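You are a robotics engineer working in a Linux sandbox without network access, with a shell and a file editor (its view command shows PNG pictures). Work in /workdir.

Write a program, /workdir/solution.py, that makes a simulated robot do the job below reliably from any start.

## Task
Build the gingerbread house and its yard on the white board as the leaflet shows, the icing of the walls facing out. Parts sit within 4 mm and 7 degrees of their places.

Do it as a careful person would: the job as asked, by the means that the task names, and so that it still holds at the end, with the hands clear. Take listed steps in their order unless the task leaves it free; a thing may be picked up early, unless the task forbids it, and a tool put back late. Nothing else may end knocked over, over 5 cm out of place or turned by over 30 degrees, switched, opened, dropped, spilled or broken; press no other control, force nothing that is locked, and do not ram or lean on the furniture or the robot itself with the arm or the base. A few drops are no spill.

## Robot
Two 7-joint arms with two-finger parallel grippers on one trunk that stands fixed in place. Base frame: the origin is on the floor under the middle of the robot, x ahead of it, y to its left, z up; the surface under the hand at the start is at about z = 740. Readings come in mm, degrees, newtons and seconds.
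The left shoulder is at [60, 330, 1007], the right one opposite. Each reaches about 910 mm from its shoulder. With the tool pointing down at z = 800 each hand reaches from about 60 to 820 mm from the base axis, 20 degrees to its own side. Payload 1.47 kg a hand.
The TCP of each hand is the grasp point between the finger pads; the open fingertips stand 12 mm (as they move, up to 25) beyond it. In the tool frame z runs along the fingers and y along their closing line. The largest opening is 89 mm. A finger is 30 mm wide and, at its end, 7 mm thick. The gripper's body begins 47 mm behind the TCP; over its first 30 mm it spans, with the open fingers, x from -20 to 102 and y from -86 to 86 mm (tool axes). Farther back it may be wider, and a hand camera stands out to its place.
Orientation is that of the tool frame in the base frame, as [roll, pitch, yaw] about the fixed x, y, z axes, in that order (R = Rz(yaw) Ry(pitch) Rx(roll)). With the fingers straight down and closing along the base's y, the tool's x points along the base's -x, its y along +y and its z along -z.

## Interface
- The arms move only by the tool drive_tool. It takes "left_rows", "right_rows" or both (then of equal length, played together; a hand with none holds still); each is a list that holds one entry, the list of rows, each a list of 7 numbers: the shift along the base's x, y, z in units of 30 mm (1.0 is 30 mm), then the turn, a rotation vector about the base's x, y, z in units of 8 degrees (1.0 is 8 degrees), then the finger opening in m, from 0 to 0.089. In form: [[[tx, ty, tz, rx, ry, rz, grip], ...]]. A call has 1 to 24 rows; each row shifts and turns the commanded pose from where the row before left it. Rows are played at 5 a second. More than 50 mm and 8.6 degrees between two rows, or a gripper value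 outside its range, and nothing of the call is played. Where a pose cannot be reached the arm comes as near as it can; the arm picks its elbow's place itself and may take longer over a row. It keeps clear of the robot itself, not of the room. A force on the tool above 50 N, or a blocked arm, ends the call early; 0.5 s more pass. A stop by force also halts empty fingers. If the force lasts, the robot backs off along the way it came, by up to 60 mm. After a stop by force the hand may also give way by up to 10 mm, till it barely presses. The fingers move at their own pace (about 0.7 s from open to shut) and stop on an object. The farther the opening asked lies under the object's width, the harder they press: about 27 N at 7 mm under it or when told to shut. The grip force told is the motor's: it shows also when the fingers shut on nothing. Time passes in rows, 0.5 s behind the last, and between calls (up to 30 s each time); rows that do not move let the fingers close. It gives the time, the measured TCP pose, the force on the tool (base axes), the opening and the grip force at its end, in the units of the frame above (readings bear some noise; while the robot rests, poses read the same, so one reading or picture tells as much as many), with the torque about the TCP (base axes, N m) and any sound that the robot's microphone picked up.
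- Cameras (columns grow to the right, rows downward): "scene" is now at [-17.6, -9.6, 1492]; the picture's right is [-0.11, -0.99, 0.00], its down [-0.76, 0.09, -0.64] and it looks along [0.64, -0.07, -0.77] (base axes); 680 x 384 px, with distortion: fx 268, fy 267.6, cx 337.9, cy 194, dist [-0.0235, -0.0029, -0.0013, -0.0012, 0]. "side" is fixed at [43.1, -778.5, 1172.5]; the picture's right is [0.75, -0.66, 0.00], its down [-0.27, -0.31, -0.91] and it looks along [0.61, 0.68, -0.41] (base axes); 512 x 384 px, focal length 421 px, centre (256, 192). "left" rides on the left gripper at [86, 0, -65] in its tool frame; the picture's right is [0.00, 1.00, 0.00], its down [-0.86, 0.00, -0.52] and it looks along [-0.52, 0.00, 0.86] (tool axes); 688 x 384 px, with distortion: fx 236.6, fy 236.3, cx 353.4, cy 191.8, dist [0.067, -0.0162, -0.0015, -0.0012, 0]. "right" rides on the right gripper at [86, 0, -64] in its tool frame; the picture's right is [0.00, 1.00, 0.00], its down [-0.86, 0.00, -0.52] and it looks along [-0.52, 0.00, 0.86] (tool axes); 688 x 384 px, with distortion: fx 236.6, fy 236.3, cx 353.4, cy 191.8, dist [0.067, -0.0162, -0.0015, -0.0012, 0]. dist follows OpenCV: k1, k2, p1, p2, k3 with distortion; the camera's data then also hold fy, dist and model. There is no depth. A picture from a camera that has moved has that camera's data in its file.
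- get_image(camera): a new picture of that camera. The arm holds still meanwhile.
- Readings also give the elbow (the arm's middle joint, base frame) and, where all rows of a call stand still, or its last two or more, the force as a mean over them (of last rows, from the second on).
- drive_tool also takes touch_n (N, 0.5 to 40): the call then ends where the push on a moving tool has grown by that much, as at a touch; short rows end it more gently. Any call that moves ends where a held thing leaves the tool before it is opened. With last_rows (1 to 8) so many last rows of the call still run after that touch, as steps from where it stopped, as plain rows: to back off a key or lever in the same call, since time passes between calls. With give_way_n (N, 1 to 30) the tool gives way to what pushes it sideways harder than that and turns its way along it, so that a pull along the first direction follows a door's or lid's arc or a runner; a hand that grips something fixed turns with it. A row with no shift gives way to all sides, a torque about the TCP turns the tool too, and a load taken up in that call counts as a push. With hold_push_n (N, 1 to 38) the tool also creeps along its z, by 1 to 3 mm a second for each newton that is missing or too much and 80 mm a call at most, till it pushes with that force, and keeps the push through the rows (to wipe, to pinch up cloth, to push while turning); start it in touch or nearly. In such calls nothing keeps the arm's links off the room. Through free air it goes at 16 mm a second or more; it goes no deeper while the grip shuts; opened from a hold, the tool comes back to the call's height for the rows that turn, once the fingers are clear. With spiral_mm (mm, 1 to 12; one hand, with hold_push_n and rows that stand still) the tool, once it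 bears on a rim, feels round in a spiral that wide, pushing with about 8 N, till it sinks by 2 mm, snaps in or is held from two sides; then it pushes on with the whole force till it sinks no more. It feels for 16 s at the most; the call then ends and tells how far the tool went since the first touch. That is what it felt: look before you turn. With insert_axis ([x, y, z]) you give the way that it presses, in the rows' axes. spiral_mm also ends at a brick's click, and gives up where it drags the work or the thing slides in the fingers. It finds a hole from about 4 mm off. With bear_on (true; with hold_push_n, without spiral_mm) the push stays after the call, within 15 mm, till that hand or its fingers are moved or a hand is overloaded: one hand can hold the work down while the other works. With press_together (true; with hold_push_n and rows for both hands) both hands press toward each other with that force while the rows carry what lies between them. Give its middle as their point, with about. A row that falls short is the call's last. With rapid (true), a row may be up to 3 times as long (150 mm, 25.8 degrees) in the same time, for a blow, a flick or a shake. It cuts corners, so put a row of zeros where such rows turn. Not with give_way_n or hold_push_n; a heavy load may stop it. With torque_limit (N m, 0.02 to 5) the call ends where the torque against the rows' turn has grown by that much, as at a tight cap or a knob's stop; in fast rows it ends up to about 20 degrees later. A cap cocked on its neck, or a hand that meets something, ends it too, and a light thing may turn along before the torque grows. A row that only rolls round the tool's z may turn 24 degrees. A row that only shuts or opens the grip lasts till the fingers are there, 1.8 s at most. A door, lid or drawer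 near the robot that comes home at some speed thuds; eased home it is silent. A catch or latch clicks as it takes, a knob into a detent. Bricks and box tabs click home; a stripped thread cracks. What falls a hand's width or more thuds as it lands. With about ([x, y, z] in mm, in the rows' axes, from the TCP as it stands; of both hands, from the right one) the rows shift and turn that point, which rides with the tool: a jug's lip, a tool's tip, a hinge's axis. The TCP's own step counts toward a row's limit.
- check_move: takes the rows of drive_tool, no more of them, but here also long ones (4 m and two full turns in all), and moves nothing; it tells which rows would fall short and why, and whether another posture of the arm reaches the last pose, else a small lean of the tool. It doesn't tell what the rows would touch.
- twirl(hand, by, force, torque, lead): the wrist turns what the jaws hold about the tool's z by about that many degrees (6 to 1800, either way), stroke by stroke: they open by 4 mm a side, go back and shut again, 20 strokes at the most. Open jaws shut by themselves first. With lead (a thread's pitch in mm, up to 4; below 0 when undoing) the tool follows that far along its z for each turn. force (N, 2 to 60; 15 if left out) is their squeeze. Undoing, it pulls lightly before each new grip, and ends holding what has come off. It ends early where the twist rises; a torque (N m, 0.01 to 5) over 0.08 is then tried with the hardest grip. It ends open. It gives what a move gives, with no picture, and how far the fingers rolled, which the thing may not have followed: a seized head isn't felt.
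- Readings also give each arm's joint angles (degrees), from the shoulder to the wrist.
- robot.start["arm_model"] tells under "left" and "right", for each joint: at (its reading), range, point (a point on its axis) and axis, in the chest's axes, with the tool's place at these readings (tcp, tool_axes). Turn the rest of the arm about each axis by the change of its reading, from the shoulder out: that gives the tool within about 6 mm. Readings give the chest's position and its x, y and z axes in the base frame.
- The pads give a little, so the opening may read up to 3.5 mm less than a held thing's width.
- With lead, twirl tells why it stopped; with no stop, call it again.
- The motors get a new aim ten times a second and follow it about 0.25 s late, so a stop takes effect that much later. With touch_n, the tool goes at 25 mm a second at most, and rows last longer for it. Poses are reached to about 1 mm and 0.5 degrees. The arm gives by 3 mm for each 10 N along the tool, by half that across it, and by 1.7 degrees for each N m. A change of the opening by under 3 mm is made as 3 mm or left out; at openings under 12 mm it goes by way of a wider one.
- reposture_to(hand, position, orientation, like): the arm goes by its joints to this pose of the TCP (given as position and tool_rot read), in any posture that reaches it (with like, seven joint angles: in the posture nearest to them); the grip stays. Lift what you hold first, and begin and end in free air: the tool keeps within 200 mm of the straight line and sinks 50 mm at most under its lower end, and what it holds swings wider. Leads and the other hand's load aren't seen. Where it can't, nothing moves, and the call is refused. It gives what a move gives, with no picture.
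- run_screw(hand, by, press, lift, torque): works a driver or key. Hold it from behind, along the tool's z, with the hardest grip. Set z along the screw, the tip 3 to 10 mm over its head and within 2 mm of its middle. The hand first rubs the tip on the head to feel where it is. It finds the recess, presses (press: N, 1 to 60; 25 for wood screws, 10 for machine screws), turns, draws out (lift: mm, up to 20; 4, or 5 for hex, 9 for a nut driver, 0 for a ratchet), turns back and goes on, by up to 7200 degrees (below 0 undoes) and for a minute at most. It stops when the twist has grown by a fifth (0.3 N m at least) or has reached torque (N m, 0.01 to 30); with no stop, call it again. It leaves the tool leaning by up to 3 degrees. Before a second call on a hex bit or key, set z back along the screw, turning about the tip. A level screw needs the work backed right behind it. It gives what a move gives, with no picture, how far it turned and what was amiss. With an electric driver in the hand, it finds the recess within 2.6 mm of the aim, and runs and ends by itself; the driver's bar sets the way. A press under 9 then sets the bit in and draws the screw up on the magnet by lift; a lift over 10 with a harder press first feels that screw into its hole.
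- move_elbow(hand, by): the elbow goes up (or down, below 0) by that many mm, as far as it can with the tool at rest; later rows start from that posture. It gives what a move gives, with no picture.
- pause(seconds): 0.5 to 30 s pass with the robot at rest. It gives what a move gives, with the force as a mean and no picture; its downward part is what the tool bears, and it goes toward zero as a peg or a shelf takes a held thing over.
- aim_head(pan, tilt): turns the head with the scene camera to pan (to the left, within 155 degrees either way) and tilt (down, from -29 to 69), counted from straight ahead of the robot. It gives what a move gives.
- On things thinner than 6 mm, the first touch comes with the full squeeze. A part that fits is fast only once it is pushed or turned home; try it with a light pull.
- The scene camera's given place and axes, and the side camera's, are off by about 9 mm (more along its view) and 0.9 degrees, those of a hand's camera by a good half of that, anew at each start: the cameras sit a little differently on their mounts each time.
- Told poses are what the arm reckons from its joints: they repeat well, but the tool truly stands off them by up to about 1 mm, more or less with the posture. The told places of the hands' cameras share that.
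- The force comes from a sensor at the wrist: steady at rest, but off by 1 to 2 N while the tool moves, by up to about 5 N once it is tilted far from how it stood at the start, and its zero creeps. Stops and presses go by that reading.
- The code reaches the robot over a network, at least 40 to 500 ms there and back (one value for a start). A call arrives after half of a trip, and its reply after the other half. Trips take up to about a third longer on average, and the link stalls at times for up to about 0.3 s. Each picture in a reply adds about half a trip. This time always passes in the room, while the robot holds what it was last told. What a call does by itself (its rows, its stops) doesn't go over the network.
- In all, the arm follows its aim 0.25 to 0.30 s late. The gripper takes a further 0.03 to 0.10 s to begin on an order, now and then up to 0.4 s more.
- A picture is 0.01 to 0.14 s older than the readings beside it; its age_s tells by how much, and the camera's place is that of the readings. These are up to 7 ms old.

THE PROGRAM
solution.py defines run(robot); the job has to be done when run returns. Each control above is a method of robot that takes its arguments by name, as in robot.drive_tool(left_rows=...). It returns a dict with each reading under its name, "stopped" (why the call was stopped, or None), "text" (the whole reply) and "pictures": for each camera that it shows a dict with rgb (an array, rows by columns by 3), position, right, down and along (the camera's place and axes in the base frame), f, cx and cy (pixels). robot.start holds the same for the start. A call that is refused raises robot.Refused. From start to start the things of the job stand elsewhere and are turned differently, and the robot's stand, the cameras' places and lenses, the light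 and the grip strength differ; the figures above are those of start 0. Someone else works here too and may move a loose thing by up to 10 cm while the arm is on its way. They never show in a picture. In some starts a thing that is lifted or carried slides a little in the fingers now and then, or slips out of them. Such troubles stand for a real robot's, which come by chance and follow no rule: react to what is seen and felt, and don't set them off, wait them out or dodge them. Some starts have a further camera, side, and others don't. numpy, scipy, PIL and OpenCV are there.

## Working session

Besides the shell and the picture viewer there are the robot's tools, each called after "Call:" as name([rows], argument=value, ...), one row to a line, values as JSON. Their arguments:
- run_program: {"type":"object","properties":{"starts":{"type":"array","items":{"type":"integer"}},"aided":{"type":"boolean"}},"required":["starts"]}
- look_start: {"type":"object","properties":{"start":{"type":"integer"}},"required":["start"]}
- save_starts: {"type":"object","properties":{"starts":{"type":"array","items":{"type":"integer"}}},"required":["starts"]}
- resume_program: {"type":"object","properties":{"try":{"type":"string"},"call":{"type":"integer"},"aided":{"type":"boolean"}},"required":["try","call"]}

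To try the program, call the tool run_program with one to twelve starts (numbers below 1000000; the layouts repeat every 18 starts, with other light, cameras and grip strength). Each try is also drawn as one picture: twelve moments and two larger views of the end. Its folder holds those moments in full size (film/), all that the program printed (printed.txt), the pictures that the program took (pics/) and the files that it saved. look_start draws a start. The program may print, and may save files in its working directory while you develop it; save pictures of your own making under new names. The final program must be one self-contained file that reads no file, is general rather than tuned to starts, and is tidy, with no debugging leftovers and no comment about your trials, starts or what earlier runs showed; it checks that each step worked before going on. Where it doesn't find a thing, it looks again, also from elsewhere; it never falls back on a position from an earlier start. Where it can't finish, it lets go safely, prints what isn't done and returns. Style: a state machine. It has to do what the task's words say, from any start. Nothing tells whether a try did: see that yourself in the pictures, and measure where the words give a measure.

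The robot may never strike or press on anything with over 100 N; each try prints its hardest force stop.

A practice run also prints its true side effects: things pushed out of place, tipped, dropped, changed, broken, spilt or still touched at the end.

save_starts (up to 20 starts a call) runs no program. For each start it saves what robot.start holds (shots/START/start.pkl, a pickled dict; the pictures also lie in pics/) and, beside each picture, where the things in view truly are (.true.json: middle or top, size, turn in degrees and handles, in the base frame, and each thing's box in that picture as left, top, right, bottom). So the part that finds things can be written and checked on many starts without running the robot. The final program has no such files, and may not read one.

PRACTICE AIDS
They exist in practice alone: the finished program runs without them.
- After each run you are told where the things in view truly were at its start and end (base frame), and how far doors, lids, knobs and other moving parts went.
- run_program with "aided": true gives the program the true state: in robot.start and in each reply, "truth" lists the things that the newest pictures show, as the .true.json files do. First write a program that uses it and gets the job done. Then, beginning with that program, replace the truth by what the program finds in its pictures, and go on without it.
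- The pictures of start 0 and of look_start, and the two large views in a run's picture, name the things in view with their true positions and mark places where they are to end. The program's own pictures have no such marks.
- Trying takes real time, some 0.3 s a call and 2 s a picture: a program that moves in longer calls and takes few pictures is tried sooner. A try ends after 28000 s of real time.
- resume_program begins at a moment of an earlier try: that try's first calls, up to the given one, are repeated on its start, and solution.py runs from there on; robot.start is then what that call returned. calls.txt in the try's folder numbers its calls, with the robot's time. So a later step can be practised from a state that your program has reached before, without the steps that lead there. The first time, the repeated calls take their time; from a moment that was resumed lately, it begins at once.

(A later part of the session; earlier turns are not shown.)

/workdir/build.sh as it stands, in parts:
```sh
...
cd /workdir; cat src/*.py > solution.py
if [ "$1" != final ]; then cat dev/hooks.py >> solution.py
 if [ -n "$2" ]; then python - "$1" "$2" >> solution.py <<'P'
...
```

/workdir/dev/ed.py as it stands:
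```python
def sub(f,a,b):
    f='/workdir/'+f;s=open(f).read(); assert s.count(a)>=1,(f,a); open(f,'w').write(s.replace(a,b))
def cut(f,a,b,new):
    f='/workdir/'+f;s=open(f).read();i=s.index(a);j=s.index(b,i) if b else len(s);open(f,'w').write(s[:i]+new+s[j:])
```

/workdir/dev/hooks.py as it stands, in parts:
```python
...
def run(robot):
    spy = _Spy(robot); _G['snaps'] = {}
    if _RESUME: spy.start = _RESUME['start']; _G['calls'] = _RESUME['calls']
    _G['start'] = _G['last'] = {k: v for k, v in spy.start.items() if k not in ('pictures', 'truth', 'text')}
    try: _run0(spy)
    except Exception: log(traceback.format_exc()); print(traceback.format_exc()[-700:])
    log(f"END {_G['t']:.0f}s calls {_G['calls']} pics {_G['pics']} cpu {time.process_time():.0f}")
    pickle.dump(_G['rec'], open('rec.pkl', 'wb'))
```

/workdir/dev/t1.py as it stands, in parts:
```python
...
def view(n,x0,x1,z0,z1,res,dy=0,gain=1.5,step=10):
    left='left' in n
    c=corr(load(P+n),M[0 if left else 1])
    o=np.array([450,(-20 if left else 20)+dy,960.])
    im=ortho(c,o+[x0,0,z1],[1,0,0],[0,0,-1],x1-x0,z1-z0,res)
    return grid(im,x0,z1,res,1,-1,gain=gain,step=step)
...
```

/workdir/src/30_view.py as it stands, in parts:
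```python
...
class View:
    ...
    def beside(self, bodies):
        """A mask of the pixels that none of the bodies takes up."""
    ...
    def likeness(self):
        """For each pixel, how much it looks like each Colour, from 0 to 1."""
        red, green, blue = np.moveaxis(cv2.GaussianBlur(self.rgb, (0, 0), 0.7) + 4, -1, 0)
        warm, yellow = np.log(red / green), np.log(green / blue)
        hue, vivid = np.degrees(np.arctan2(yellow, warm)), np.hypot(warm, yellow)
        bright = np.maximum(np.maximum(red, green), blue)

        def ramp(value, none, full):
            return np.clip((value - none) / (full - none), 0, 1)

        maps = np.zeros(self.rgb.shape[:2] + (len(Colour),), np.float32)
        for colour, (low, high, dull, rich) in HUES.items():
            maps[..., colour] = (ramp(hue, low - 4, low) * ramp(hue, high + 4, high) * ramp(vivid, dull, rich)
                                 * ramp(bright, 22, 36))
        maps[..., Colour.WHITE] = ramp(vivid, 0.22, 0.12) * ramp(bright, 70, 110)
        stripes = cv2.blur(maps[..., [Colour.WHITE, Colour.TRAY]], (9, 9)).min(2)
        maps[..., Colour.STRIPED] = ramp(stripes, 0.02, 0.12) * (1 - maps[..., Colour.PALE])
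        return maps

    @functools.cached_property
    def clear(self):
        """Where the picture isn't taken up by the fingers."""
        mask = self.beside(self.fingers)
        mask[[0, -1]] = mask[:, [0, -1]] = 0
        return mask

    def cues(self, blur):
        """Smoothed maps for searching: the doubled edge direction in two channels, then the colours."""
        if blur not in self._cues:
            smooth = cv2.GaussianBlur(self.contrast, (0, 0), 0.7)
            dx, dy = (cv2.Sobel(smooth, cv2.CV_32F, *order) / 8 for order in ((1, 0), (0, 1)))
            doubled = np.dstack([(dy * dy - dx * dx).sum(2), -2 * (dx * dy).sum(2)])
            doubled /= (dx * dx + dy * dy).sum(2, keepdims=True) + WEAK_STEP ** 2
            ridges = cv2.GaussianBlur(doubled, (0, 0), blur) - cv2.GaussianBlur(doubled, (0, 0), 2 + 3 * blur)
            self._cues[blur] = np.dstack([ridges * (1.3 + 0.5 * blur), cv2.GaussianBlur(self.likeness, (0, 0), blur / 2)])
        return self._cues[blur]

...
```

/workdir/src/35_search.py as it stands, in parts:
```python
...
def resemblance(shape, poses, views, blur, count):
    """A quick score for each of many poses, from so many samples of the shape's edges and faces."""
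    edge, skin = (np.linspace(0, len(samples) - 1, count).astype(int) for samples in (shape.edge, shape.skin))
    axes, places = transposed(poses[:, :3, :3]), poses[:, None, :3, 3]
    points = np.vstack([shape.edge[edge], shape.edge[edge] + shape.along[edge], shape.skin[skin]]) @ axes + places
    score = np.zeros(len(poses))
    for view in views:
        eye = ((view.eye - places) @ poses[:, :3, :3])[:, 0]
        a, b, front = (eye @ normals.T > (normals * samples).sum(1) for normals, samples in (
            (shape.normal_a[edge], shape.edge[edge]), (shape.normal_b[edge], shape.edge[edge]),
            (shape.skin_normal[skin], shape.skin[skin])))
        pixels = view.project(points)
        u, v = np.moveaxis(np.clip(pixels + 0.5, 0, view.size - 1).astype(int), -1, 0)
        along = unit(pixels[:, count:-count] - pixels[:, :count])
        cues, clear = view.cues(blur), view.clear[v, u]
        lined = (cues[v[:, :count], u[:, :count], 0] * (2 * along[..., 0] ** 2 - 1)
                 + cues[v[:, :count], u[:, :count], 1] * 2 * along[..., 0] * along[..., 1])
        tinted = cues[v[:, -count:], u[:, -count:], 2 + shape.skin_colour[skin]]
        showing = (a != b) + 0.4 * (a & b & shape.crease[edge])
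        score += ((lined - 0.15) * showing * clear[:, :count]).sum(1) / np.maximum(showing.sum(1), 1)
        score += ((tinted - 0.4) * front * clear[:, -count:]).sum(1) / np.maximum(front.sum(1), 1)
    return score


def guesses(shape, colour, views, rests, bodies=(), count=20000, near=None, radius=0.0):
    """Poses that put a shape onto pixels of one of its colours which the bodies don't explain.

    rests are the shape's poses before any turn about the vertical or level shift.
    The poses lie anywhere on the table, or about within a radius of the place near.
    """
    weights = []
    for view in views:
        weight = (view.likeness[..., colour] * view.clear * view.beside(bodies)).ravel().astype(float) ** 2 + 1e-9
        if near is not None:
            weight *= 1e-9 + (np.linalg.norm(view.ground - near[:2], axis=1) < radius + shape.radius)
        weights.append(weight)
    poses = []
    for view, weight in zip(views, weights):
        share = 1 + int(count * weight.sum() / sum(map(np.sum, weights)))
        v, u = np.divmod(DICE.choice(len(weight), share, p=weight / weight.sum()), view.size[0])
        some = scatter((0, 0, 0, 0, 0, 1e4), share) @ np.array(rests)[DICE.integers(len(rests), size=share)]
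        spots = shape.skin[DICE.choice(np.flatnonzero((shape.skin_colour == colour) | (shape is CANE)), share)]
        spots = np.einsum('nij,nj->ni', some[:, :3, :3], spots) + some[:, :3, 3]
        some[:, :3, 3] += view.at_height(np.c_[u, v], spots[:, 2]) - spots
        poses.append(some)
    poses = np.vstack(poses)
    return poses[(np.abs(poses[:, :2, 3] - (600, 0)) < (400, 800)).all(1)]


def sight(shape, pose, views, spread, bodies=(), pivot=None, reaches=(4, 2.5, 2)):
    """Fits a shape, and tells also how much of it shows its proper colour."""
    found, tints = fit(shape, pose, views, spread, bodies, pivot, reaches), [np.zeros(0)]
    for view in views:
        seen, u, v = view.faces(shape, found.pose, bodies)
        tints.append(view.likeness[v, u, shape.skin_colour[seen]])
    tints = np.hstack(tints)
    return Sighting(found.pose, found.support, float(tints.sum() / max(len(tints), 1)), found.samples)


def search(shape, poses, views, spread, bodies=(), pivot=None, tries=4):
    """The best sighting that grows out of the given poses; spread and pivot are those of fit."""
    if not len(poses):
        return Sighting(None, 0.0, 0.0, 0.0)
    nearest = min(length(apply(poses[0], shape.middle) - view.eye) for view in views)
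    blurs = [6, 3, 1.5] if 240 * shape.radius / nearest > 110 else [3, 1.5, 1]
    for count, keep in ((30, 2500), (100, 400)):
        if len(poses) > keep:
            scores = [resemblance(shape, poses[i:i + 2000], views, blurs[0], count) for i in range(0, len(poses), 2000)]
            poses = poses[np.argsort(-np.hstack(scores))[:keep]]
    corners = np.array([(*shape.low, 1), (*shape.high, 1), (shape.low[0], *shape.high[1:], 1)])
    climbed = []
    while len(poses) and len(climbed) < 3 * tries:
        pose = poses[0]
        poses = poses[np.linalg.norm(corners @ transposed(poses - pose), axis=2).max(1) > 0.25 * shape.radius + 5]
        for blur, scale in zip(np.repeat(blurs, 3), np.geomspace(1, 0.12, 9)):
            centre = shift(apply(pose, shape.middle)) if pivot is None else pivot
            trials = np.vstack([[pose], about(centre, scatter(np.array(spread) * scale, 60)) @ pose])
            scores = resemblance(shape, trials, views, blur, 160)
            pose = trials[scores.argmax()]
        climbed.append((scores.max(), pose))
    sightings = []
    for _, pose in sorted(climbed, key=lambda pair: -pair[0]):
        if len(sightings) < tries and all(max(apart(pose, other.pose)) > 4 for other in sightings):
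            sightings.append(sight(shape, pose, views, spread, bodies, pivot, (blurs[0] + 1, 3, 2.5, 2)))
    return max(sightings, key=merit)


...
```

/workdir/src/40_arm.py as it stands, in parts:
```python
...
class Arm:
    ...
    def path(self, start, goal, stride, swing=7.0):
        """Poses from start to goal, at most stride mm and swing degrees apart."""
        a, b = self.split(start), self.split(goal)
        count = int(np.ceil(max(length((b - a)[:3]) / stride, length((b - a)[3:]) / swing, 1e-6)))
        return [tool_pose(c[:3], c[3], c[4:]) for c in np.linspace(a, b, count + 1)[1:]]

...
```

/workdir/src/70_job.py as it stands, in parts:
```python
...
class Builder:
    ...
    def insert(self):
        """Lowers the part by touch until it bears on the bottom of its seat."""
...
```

Call:
run_program(starts=[54,55,61,67,69,58], aided=true)

```text
start 54: the program ran to its end; ended at 1137 s after 505 calls; force stops 0; side effects: none; picture: runs/018_start54/film.png
truly, at the start (base frame, mm): snow board middle [631.0, -120.0, 749.0], turned -96.0 degrees; window gable middle [751.0, 310.0, 802.0], turned -98.0 degrees; door gable middle [733.0, 187.0, 802.0], turned -98.0 degrees; gingerbread wall middle [704.0, 317.0, 783.0], turned -98.0 degrees; gingerbread roof middle [608.0, 318.0, 758.0], turned 75.0 degrees; tree lower half middle [665.0, -395.0, 781.0], turned -90.0 degrees; tree upper half middle [710.0, -395.0, 783.0], turned -90.0 degrees; biscuit fence middle [620.0, -395.0, 769.0], turned -90.0 degrees; candy cane middle [696.0, -327.0, 782.0], turned 0.0 degrees; gingerbread wall middle [686.0, 194.0, 783.0], turned -98.0 degrees; gingerbread roof middle [561.0, 213.0, 758.0], turned -98.0 degrees; tree lower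 half middle [665.0, -475.0, 781.0], turned -90.0 degrees; tree upper half middle [710.0, -475.0, 783.0], turned -90.0 degrees; biscuit fence middle [620.0, -475.0, 769.0], turned -90.0 degrees; candy cane middle [696.0, -543.0, 782.0], turned 0.0 degrees; biscuit chimney middle [461.0, -193.0, 762.0], turned 134.0 degrees
truly, at the end (base frame, mm): snow board middle [631.0, -120.0, 749.0], turned -96.0 degrees; window gable middle [716.0, -128.0, 800.0], turned 84.0 degrees; door gable middle [627.0, -119.0, 800.0], turned -96.0 degrees; gingerbread wall middle [676.0, -78.0, 781.0], turned 174.0 degrees; gingerbread roof middle [676.0, -82.0, 842.0], turned 84.0 degrees; tree lower half middle [569.0, -20.0, 779.0], turned 84.0 degrees; tree upper half middle [568.0, -20.0, 793.0], turned -6.0 degrees; biscuit fence middle [682.0, -15.0, 768.0], turned -6.0 degrees; candy cane middle [587.0, -71.0, 782.0], turned 84.0 degrees; gingerbread wall middle [667.0, -170.0, 781.0], turned -6.0 degrees; gingerbread roof middle [667.0, -164.0, 842.0], turned -96.0 degrees; tree lower half middle [550.0, -204.0, 779.0], turned 84.0 degrees; tree upper half middle [550.0, -204.0, 793.0], turned -6.0 degrees; biscuit fence middle [660.0, -232.0, 768.0], turned -6.0 degrees; candy cane middle [579.0, -159.0, 782.0], turned -96.0 degrees; biscuit chimney middle [671.0, -123.0, 875.0], turned 84.0 degrees
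The house and its yard are built.

start 55: the simulator could not run this start; take another

start 61: the program did not end by itself; ended at 136 s after 56 calls; force stops 0; side effects: none; picture: runs/018_start61/film.png
truly, at the start (base frame, mm): snow board middle [577.0, -12.0, 749.0], turned -89.0 degrees; window gable middle [692.0, 497.0, 802.0], turned -63.0 degrees; door gable middle [749.0, 387.0, 802.0], turned -63.0 degrees; gingerbread wall middle [649.0, 475.0, 783.0], turned -63.0 degrees; gingerbread roof middle [538.0, 417.0, 758.0], turned -63.0 degrees; tree lower half middle [615.0, -295.0, 781.0], turned -90.0 degrees; tree upper half middle [660.0, -295.0, 783.0], turned -90.0 degrees; biscuit fence middle [570.0, -295.0, 769.0], turned -90.0 degrees; candy cane middle [646.0, -227.0, 782.0], turned 0.0 degrees; gingerbread wall middle [707.0, 365.0, 783.0], turned -63.0 degrees; gingerbread roof middle [595.0, 307.0, 758.0], turned -63.0 degrees; tree lower half middle [615.0, -375.0, 781.0], turned -90.0 degrees; tree upper half middle [660.0, -375.0, 783.0], turned -90.0 degrees; biscuit fence middle [570.0, -375.0, 769.0], turned -90.0 degrees; candy cane middle [646.0, -443.0, 782.0], turned 0.0 degrees; biscuit chimney middle [489.0, -399.0, 767.0], turned -146.0 degrees
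truly, at the end (base frame, mm): snow board middle [577.0, -12.0, 749.0], turned -89.0 degrees; window gable middle [692.0, 497.0, 802.0], turned -63.0 degrees; door gable middle [749.0, 387.0, 802.0], turned -63.0 degrees; gingerbread wall middle [649.0, 475.0, 783.0], turned -63.0 degrees; gingerbread roof middle [538.0, 417.0, 758.0], turned -63.0 degrees; tree lower half middle [615.0, -295.0, 781.0], turned -90.0 degrees; tree upper half middle [660.0, -295.0, 783.0], turned -90.0 degrees; biscuit fence middle [570.0, -295.0, 769.0], turned -90.0 degrees; candy cane middle [646.0, -227.0, 782.0], turned 0.0 degrees; gingerbread wall middle [707.0, 365.0, 783.0], turned -63.0 degrees; gingerbread roof middle [595.0, 307.0, 758.0], turned -63.0 degrees; tree lower half middle [615.0, -375.0, 781.0], turned -90.0 degrees; tree upper half middle [660.0, -375.0, 783.0], turned -90.0 degrees; biscuit fence middle [570.0, -375.0, 769.0], turned -90.0 degrees; candy cane middle [646.0, -443.0, 782.0], turned 0.0 degrees; biscuit chimney middle [489.0, -399.0, 767.0], turned -146.0 degrees

start 67: the program ran to its end; ended at 1191 s after 506 calls; force stops 0; side effects: none; picture: runs/018_start67/film.png
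truly, at the start (base frame, mm): snow board middle [604.0, 74.0, 749.0], turned -84.0 degrees; window gable middle [726.0, 522.0, 802.0], turned -90.0 degrees; door gable middle [725.0, 398.0, 802.0], turned -90.0 degrees; gingerbread wall middle [678.0, 523.0, 783.0], turned -90.0 degrees; gingerbread roof middle [594.0, 528.0, 758.0], turned 97.0 degrees; tree lower half middle [615.0, -195.0, 781.0], turned -90.0 degrees; tree upper half middle [660.0, -195.0, 783.0], turned -90.0 degrees; biscuit fence middle [570.0, -195.0, 769.0], turned -90.0 degrees; candy cane middle [646.0, -127.0, 782.0], turned 0.0 degrees; gingerbread wall middle [677.0, 399.0, 783.0], turned -90.0 degrees; gingerbread roof middle [551.0, 400.0, 758.0], turned -90.0 degrees; tree lower half middle [615.0, -275.0, 781.0], turned -90.0 degrees; tree upper half middle [660.0, -275.0, 783.0], turned -90.0 degrees; biscuit fence middle [570.0, -275.0, 769.0], turned -90.0 degrees; candy cane middle [646.0, -343.0, 782.0], turned 0.0 degrees; biscuit chimney middle [430.0, 116.0, 762.0], turned 173.0 degrees
truly, at the end (base frame, mm): snow board middle [604.0, 74.0, 749.0], turned -84.0 degrees; window gable middle [689.0, 84.0, 800.0], turned 96.0 degrees; door gable middle [599.0, 74.0, 800.0], turned -84.0 degrees; gingerbread wall middle [639.0, 125.0, 781.0], turned -174.0 degrees; gingerbread roof middle [640.0, 120.0, 842.0], turned 96.0 degrees; tree lower half middle [522.0, 158.0, 779.0], turned -84.0 degrees; tree upper half middle [522.0, 158.0, 793.0], turned -174.0 degrees; biscuit fence middle [633.0, 187.0, 768.0], turned 6.0 degrees; candy cane middle [551.0, 113.0, 782.0], turned 96.0 degrees; gingerbread wall middle [649.0, 32.0, 781.0], turned 6.0 degrees; gingerbread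 roof middle [649.0, 38.0, 842.0], turned -84.0 degrees; tree lower half middle [542.0, -25.0, 779.0], turned -84.0 degrees; tree upper half middle [542.0, -25.0, 793.0], turned -174.0 degrees; biscuit fence middle [656.0, -30.0, 768.0], turned -174.0 degrees; candy cane middle [561.0, 25.0, 782.0], turned -84.0 degrees; biscuit chimney middle [643.0, 79.0, 875.0], turned -84.0 degrees
The house and its yard are built.

start 69: the program did not end by itself; ended at 97 s after 49 calls; force stops 0; side effects: none; picture: runs/018_start69/film.png
truly, at the start (base frame, mm): snow board middle [722.0, 45.0, 749.0], turned -108.0 degrees; window gable middle [817.0, 418.0, 802.0], turned -108.0 degrees; door gable middle [778.0, 301.0, 802.0], turned -108.0 degrees; gingerbread wall middle [771.0, 434.0, 783.0], turned -108.0 degrees; gingerbread roof middle [648.0, 473.0, 758.0], turned 117.0 degrees; tree lower half middle [715.0, -245.0, 781.0], turned -90.0 degrees; tree upper half middle [760.0, -245.0, 783.0], turned -90.0 degrees; biscuit fence middle [670.0, -245.0, 769.0], turned -90.0 degrees; candy cane middle [746.0, -177.0, 782.0], turned 0.0 degrees; gingerbread wall middle [732.0, 316.0, 783.0], turned -108.0 degrees; gingerbread roof middle [613.0, 356.0, 758.0], turned -108.0 degrees; tree lower half middle [715.0, -325.0, 781.0], turned -90.0 degrees; tree upper half middle [760.0, -325.0, 783.0], turned -90.0 degrees; biscuit fence middle [670.0, -325.0, 769.0], turned -90.0 degrees; candy cane middle [746.0, -393.0, 782.0], turned 0.0 degrees; biscuit chimney middle [525.0, -9.0, 762.0], turned 158.0 degrees
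truly, at the end (base frame, mm): snow board middle [722.0, 45.0, 749.0], turned -108.0 degrees; window gable middle [817.0, 418.0, 802.0], turned -108.0 degrees; door gable middle [778.0, 301.0, 802.0], turned -108.0 degrees; gingerbread wall middle [771.0, 434.0, 783.0], turned -108.0 degrees; gingerbread roof middle [648.0, 473.0, 758.0], turned 117.0 degrees; tree lower half middle [715.0, -245.0, 781.0], turned -90.0 degrees; tree upper half middle [760.0, -245.0, 783.0], turned -90.0 degrees; biscuit fence middle [670.0, -245.0, 769.0], turned -90.0 degrees; candy cane middle [746.0, -177.0, 782.0], turned 0.0 degrees; gingerbread wall middle [732.0, 316.0, 783.0], turned -108.0 degrees; gingerbread roof middle [613.0, 356.0, 758.0], turned -108.0 degrees; tree lower half middle [715.0, -325.0, 781.0], turned -90.0 degrees; tree upper half middle [760.0, -325.0, 783.0], turned -90.0 degrees; biscuit fence middle [670.0, -325.0, 769.0], turned -90.0 degrees; candy cane middle [746.0, -393.0, 782.0], turned 0.0 degrees; biscuit chimney middle [525.0, -9.0, 762.0], turned 158.0 degrees

start 58: the program ran to its end; ended at 1156 s after 470 calls; force stops 0; side effects: none; picture: runs/018_start58/film.png
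truly, at the start (base frame, mm): snow board middle [629.0, 17.0, 749.0], turned -95.0 degrees; window gable middle [726.0, 495.0, 802.0], turned -89.0 degrees; door gable middle [729.0, 371.0, 802.0], turned -89.0 degrees; gingerbread wall middle [678.0, 494.0, 783.0], turned -89.0 degrees; gingerbread roof middle [552.0, 491.0, 758.0], turned -89.0 degrees; tree lower half middle [665.0, -245.0, 781.0], turned -90.0 degrees; tree upper half middle [710.0, -245.0, 783.0], turned -90.0 degrees; biscuit fence middle [620.0, -245.0, 769.0], turned -90.0 degrees; candy cane middle [696.0, -177.0, 782.0], turned 0.0 degrees; gingerbread wall middle [681.0, 370.0, 783.0], turned -89.0 degrees; gingerbread roof middle [555.0, 367.0, 758.0], turned -89.0 degrees; tree lower half middle [665.0, -325.0, 781.0], turned -90.0 degrees; tree upper half middle [710.0, -325.0, 783.0], turned -90.0 degrees; biscuit fence middle [620.0, -325.0, 769.0], turned -90.0 degrees; candy cane middle [696.0, -393.0, 782.0], turned 0.0 degrees; biscuit chimney middle [458.0, -9.0, 762.0], turned 36.0 degrees
truly, at the end (base frame, mm): snow board middle [629.0, 17.0, 749.0], turned -95.0 degrees; window gable middle [714.0, 10.0, 800.0], turned 85.0 degrees; door gable middle [624.0, 18.0, 800.0], turned -95.0 degrees; gingerbread wall middle [673.0, 60.0, 781.0], turned 175.0 degrees; gingerbread roof middle [672.0, 55.0, 842.0], turned 85.0 degrees; tree lower half middle [564.0, 115.0, 779.0], turned -94.0 degrees; tree upper half middle [565.0, 115.0, 793.0], turned -177.0 degrees; biscuit fence middle [678.0, 123.0, 768.0], turned 175.0 degrees; candy cane middle [580.0, 107.0, 762.0], turned 128.0 degrees; gingerbread wall middle [666.0, -33.0, 781.0], turned -5.0 degrees; gingerbread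 roof middle [665.0, -27.0, 842.0], turned -95.0 degrees; tree lower half middle [549.0, -68.0, 779.0], turned -95.0 degrees; tree upper half middle [549.0, -68.0, 793.0], turned 175.0 degrees; biscuit fence middle [661.0, -95.0, 768.0], turned 175.0 degrees; candy cane middle [696.0, -393.0, 782.0], turned 0.0 degrees; biscuit chimney middle [670.0, 14.0, 875.0], turned 85.0 degrees
Not in place: left candy cane, right candy cane, red gumdrop, yellow gumdrop, purple gumdrop
```

```bash
cd /workdir; ./sm 018_start54 018_start67 018_start58; for s in 55 61 69; do echo == $s; ls runs/018_start$s; tail -3 runs/018_start$s/printed.txt | cut -c1-200; tail -3 runs/018_start$s/log.txt| cut -c1-200; tail -2 runs/018_start$s/calls.txt | cut -c1-200; done; free -m; df -h /workdir | tail -1; du -sh runs
```

```text
== 018_start54
 ORIENT CALIBRATE SURVEY
#88 door gable: L2.7 c a i(-0)
#112 window gable: L11.3 c a i(0)
#133 left wall: L2.6 c a i(0)
#160 right wall: L4.8 c a i(0)
#182 left roof: L5.9 c a i(-1)
#200 right roof: R7.5 c a i(-1)
#222 chimney: R1.8 c a i(0)
#241 left fence: R2.8 c a i(0)
#259 right fence: R2.7 c a i(0)
#279 left lower tree half: R1.4 c a i(1)
#297 right lower tree half: R1.4 c a i(0)
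#317 left upper tree half: R3.7 c a i(0)
#344 right upper tree half: R3.7 c a i(0)
#371 left candy cane: R3.0 c a nr Tai[5>7] SHOW c a nr i(0)
#400 right candy cane: R3.9 c a i(8)(8) SHOW c a i(0)
#433 red gumdrop: R7.1 c a i(-0)
#454 yellow gumdrop: R9.5 c a i(-0)
#478 purple gumdrop: R7.3 c a i(-1) INSPECT FINISH END 1137s calls 505 pics 160 cpu 258
== 018_start58
 ORIENT CALIBRATE SURVEY
#88 door gable: L1.4 c a i(-0)
#108 window gable: L2.8 c a i(0)
#131 left wall: L1.3 c a i(0)
#157 right wall: L2.0 c a i(-0)
#178 left roof: L7.9 c a i(-0)
#201 right roof: L8.1 Tap[57>13] SEEK
#218 right roof: L8.1 c SLIP thud mf SEEK
#246 right roof: L8.3 c a Tai[5>2] a i(-2)
#266 chimney: L2.0 c a i(0)
#286 left fence: R3.7 c a i(-0)
#308 right fence: R2.8 c a i(0)
#327 left lower tree half: R1.4 c a i(0)
#348 right lower tree half: R1.5 c a i(8)(0)
#366 left upper tree half: R3.8 c a Tai[7>13] SHOW c a i(1)
#403 right upper tree half: R3.7 c a Tai[2>12] SHOW c a i(0)
#439 left candy cane: R3.0 c a SLIP thud mf SEEK
#468 left candy cane: FINISH END 1156s calls 470 pics 157 cpu 350
== 018_start67
 ORIENT CALIBRATE SURVEY
#90 door gable: L1.4 c a i(0)
#109 window gable: L1.9 c a i(0)
#131 left wall: L1.3 c a i(0)
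#151 right wall: L1.4 c a i(-0)
#171 left roof: L5.8 c a i(-1)
#189 right roof: L7.2 c a i(-0)
#206 chimney: L1.9 c a i(1)
#228 left fence: L3.0 c a i(-0)
#247 right fence: R2.8 c a i(-0)
#273 left lower tree half: R1.4 c a i(1)
#293 right lower tree half: R1.4 c a i(0)
#312 left upper tree half: R3.8 c a i(0)
#335 right upper tree half: R3.7 c a i(0)
#360 left candy cane: R2.9 c a Tai[5>6] SHOW c a i(2)(0)
#396 right candy cane: R3.6 c a Tai[4>5] SHOW c Tca[4>4] SHOW c Tca[4>28] a i(1)
#438 red gumdrop: R8.5 c a i(-0)
#459 yellow gumdrop: R7.1 c a i(-0)
#478 purple gumdrop: L7.1 c Tca a i(-0) INSPECT FINISH END 1191s calls 506 pics 163 cpu 270
== 55
log.txt
pics
printed.txt
solution.py
    search rack v[18, 19, 20] s0.67 c0.33 n2163 [ 613.9 -384.6  760.9] 
    fit rack v[18, 19, 20] s0.67 c0.00 n2162 [-0.  0. -0. -0.  0. -0.] 
    sight roof v[14, 15, 16, 17, 18, 19, 20] s0.28 c0.02 n438 [-1.6 -0.4  2.3  0.7 -0.5  0.8] err[-324.5 -147.7 -113.5] tilt 34/0
== 61
calls.txt
film
film.png
log.txt
pics
printed.txt
solution.py
    search roof v[14, 15, 16, 17, 18, 19, 20] s0.82 c0.63 n929 [535.4 422.5 745. ] err[-0.6  0.2  0. ] tilt 0/0
    sight roof v[14, 15, 16, 17, 18, 19, 20] s0.69 c0.58 n961 [-0.  -0.  -0.1  0.1  0.3  0. ] err[ 0.6 -0.2 -0.1] tilt 0/0
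      reg left roof None [537.9 417.6 758. ] [0.0, 0.0, 1.0]
55 135.9 s drive_tool
56 136.2 s get_image
== 69
calls.txt
film
film.png
log.txt
pics
printed.txt
solution.py
    search roof v[14, 15, 16, 17, 18, 19, 20] s0.79 c0.57 n950 [614.1 360.8 744.9] err[ 0.7 -0.4 -0.2] tilt 1/0
    sight roof v[14, 15, 16, 17, 18, 19, 20] s0.66 c0.53 n953 [-0.1 -0.   0.1 -0.   0.2  0. ] err[-0.8  0.4 -0.1] tilt 1/0
      reg left roof None [612.4 355.4 758. ] [-0.0, -0.0, 1.0]
48 94.1 s get_image
49 96.7 s drive_tool
               total        used        free      shared  buff/cache   available
Mem:            3984         295        3740          13         143        3688
Swap:              0           0           0
/dev/vda        252G  3.7G   78G   5% /
2.2G	runstail: cannot open 'runs/018_start55/calls.txt' for reading: No such file or directory
```

```bash
cd /workdir; grep -n "likeness\|cues" src/*.py | grep -v "^src/30"; python - <<'E'
import sys;sys.path.insert(0,'dev')
from ed import *
f='src/30_view.py'
sub(f,"how much it looks like each Colour, from 0 to 1.","how much it looks like each Colour, from 0 to 255.")
sub(f,"        return maps\n","        return np.uint8(255 * maps)\n")
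sub(f,'''Smoothed maps for searching: the doubled edge direction in two channels, then the colours.''','''Smoothed maps for searching: the doubled edge direction in two channels, and the likeness.''')
sub(f,"self._cues[blur] = np.dstack([ridges * (1.3 + 0.5 * blur), cv2.GaussianBlur(self.likeness, (0, 0), blur / 2)])",
"self._cues[blur] = np.float16(ridges * (1.3 + 0.5 * blur)), cv2.GaussianBlur(self.likeness, (0, 0), blur / 2)")
f='src/35_search.py'
sub(f,"""        cues, clear = view.cues(blur), view.clear[v, u]
        lined = (cues[v[:, :count], u[:, :count], 0] * (2 * along[..., 0] ** 2 - 1)
                 + cues[v[:, :count], u[:, :count], 1] * 2 * along[..., 0] * along[..., 1])
        tinted = cues[v[:, -count:], u[:, -count:], 2 + shape.skin_colour[skin]]
""","""        (ridges, likeness), clear = view.cues(blur), view.clear[v, u]
        ridges = ridges[v[:, :count], u[:, :count]]
        lined = ridges[..., 0] * (2 * along[..., 0] ** 2 - 1) + ridges[..., 1] * 2 * along[..., 0] * along[..., 1]
        tinted = likeness[v[:, -count:], u[:, -count:], shape.skin_colour[skin]] / 255
""")
sub(f,"weight = (view.likeness[..., colour] * view.clear * view.beside(bodies)).ravel().astype(float) ** 2 + 1e-9","weight = (view.likeness[..., colour] / 255 * view.clear * view.beside(bodies)).ravel() ** 2 + 1e-9")
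sub(f,"tints.append(view.likeness[v, u, shape.skin_colour[seen]])","tints.append(view.likeness[v, u, shape.skin_colour[seen]] / 255)")
sub(f,"poses[i:i + 2000], views, blurs[0], count) for i in range(0, len(poses), 2000)]","poses[i:i + 300], views, blurs[0], count) for i in range(0, len(poses), 300)]")
f='dev/hooks.py'
sub(f,"cpu {time.process_time():.0f}\")","cpu {time.process_time():.0f} mem {__import__('resource').getrusage(0).ru_maxrss // 1024}\")")
E
cd dev; python t42.py; cd ..; ./lg 018_start58 "#366 PLAN" 200 | grep -v "learn\|reg \|grip " | head -70
```

```text
src/35_search.py:29:        cues, clear = view.cues(blur), view.clear[v, u]
src/35_search.py:30:        lined = (cues[v[:, :count], u[:, :count], 0] * (2 * along[..., 0] ** 2 - 1)
src/35_search.py:31:                 + cues[v[:, :count], u[:, :count], 1] * 2 * along[..., 0] * along[..., 1])
src/35_search.py:32:        tinted = cues[v[:, -count:], u[:, -count:], 2 + shape.skin_colour[skin]]
src/35_search.py:47:        weight = (view.likeness[..., colour] * view.clear * view.beside(bodies)).ravel().astype(float) ** 2 + 1e-9
src/35_search.py:69:        tints.append(view.likeness[v, u, shape.skin_colour[seen]])
start 98 MB 1.0
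rec 159 MB 1.0
views 182 MB 1.1
True [551.48 490.74 758.  ]
left roof 336 MB 6.3
True [456.48  -5.6  762.5 ]
chimney 337 MB 9.8
True [ 576.51 -252.39  754.  ]
red gumdrop 337 MB 13.1
True [555.08 367.06 758.  ]
right roof 372 MB 28.8
[[3, np.float64(1.5), np.float64(1.0)], [3, np.float64(1.5), np.float64(1.0)], [3, np.float64(1.5), np.float64(1.0)], [3, np.float64(1.5), np.float64(1.0)], [3, np.float64(1.5), np.float64(1.0)], [3, np.float64(1.5), np.float64(1.0)], [3, np.float64(1.5), np.float64(1.0)]]
896s #366 PLAN left upper tree half
    right cost 3.8 w7.0 to left upper tree half grasp [ 0.  0. 79.] [ 0.  0. -1.] cam [-1.  0.  0.] cpu 1.2
896s #366 APPROACH 
    seen upper v[124] s0.78 c1.00 n110 [-0.  -0.1 -0.   0.2 -0.   0.4] err[-1.7 -0.2 -0. ] tilt 0/0
900s #368 GRASP 
913s #376 CARRY 
    meas upper v[126] s0.80 c0.73 n116 err[-1.  -0.4  2.6] tilt 0/0 | -0.03 [  0.8  -0.  -14.    0.  -10.9   0. ] 
920s #379 AIM 
    meas upper v[128] s0.69 c0.69 n116 err[-0.3 -0.4  6.8] tilt 0/0 | +0.12 [  0.4  -0.  -20.6   0.   -8.1   0. ] TAKEN err[ -1.1  -0.4 -13.4] tilt 8/0
923s #381 SHOW 
    meas upper v[129, 130] s0.83 c0.89 n322 err[ 0.1 -0.   0.6] tilt 0/0 | +0.00 [ 0.5  0.  -4.6  0.  -0.3 -0. ] 
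937s #386 CARRY 
    meas upper v[131] s0.79 c0.72 n116 err[0.6 0.  2.3] tilt 0/0 | +0.02 [ -1.5   0.   -8.6   0.  -10.4  -0. ] 
941s #389 AIM 
    meas upper v[133] s0.79 c0.72 n116 err[0.3 0.5 0.6] tilt 0/0 | -0.01 [  1.5   0.  -19.1   0.   -7.6  -0. ] 
944s #391 INSERT 
      push 3.5 [-0.3 -0.   0.9  0.1 -0.1 -0.1] op 6.8 touch
961s #400 RELEASE 
965s #402 CHECK 
    meas upper v[134] s0.70 c1.00 n120 err[ 0.4 -0.  -0.2] tilt 0/0 | +0.02 [-0.6  0.6  1.9  0.5 -2.6  0.8] 
965s #403 PLAN right upper tree half
    right cost 3.7 w7.0 to right upper tree half grasp [ 0.  0. 79.] [ 0.  0. -1.] cam [1. 0. 0.] cpu 0.9
965s #403 APPROACH 
    seen upper v[135] s0.74 c0.95 n110 [ 0.1 -0.1  0.   0.3  0.   0.3] err[-2.4 -0.1 -0. ] tilt 0/0
972s #405 GRASP 
982s #411 CARRY 
    meas upper v[137] s0.75 c0.71 n116 err[0.9 0.6 1.8] tilt 0/0 | -0.06 [ -1.8  -0.  -25.4   0.    5.8  -0. ] 
988s #414 AIM 
    meas upper v[139] s0.70 c0.66 n116 err[0.1 0.8 1.9] tilt 0/1 | +0.07 [ -1.8  -0.  -13.5   0.    7.7  -0. ] TAKEN err[ -0.1   0.8 -11.9] tilt 8/1
992s #416 SHOW 
    meas upper v[140, 141] s0.83 c0.88 n298 err[0.2 0.2 1.7] tilt 0/1 | -0.00 [-1.6  0.   0.9  0.   0.3  0. ] 
1005s #421 CARRY 
    meas upper v[142] s0.70 c0.72 n116 err[ 0.2  0.1 -1.7] tilt 1/1 | +0.00 [-3.  -0.  -8.8  0.   9.8 -0. ] 
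1008s #424 AIM 
    meas upper v[144] s0.74 c0.70 n104 err[-0.7  0.1 -0.8] tilt 1/0 | +0.05 [ 1.7 -0.  -7.   0.  10.8 -0. ] 
1012s #426 INSERT 
      push 3.5 [ 0.7  0.4  0.5 -0.1 -0.1  0.1] op 6.5 touch
1029s #436 RELEASE 
1034s #438 CHECK 
    meas upper v[145] s0.68 c0.96 n120 err[ 0.4 -0.2 -0. ] tilt 0/0 | +0.04 [-2.1  0.3 -1.  -0.2  2.7  0.3] 
1034s #439 PLAN left candy cane
    right cost 3.0 w7.8 to left candy cane grasp [10.   0.  76.4] [ 0.  0. -1.] cam [1. 0. 0.] cpu 1.4
1034s #439 APPROACH 
    seen cane v[146] s0.74 c0.46 n93 [ 0.1 -0.  -0.   0.3 -0.3  0.1] err[ 0.5  2.3 -1.1] tilt 2/2
1039s #441 GRASP 
1050s #447 CARRY 
    meas cane v[148] s0.60 c0.15 n178 err[ 0.5  1.1 -0.1] tilt 3/2 | -0.01 [-24.8  -0.   22.8   0.   30.3   0. ] 
1056s #450 AIM 
      STOP drive_tool stopped in row 17 (right hand): the held thing left the tool; the commanded pose is now the measured one
      SOUND heard: thud
      move failed right [ -13.4  -10.1 -121.5    0.2    0.3    0.3] F [ 0.5  0.6 -0.1] J [ 28.  38.  15.  64. -11.  80. -43.] spare 57
1073s #453 SEEK left candy cane
1120s #468 PLAN left candy cane
1120s #468 FINISH 
END 1156s calls 470 pics 157 cpu 350
```

```bash
cd /workdir; tail -22 runs/018_start58/log.txt | cut -c1-150 | grep -v sight; cd dev; python rv.py 018_start58 154 156
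```

```text
    fit board v[150] s0.84 c0.00 n149 [-0.2  2.1  0.   0.   0.   0.1] err[0.6 0.1 0. ] tilt 0/0
    search rack v[150] s0.86 c0.16 n140 [697.9 433.9 766. ] 
    fit rack v[150] s0.86 c0.00 n139 [-2.7  4.8  0.  -0.   0.  -0.3] 
    search rack v[150] s0.83 c0.10 n178 [ 659.5 -285.6  763. ] 
    fit rack v[150] s0.84 c0.00 n178 [ 0.7  1.6  0.  -0.  -0.   0.1] 
    search rack v[151, 152, 153] s0.68 c0.88 n2612 [629.   17.6 758. ] 
    fit board v[151, 152, 153] s0.87 c0.00 n655 [ 0.1 -0.   0.   0.   0.  -0. ] err[-0.5 -0.1  0. ] tilt 0/0
    search cane v[150, 151, 152, 153] s0.26 c0.47 n695 [561.3  76.9 757.3] err[-22.3 -14.7  31.5] tilt 0/90
    search cane v[150, 151, 152, 153] s0.54 c0.73 n621 [626.5 132.5 761.7] err[  0.3  -0.4 -15.9] tilt 89/90
    search cane v[150, 151, 152, 153] s0.67 c0.68 n846 [556.8  77.2 764.2] err[ 1.1  3.4 -0.4] tilt 94/90
    search cane v[150, 151, 152, 153] s0.28 c0.50 n428 [590.7  49.9 731.5] err[-41.9  -8.7  -3. ] tilt 17/90
      reg left candy cane None [580.1 106.6 765.6] [0.4, 0.92, -0.07]
    search cane v[154, 155, 156] s0.31 c0.44 n598 [574.4  90.  761.6] err[-6.5  6.9 35.9] tilt 0/90
    search cane v[154, 155, 156] s0.66 c0.91 n844 [557.6  76.3 762.6] err[ 0.2  0.3 -0.5] tilt 90/90
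    search cane v[154, 155, 156] s0.67 c0.91 n842 [557.6  76.4 761.6] err[ 0.2 -0.8 -0.4] tilt 89/90
    search cane v[154, 155, 156] s0.21 c0.46 n411 [587.4  42.  729. ] err[-40.3  -4.9 -16.8] tilt 21/90
      reg left candy cane None [579.5 106.8 761.7] [-0.0, 1.0, -0.0]
1120s #468 PLAN left candy cane
1120s #468 FINISH 
END 1156s calls 470 pics 157 cpu 350
```

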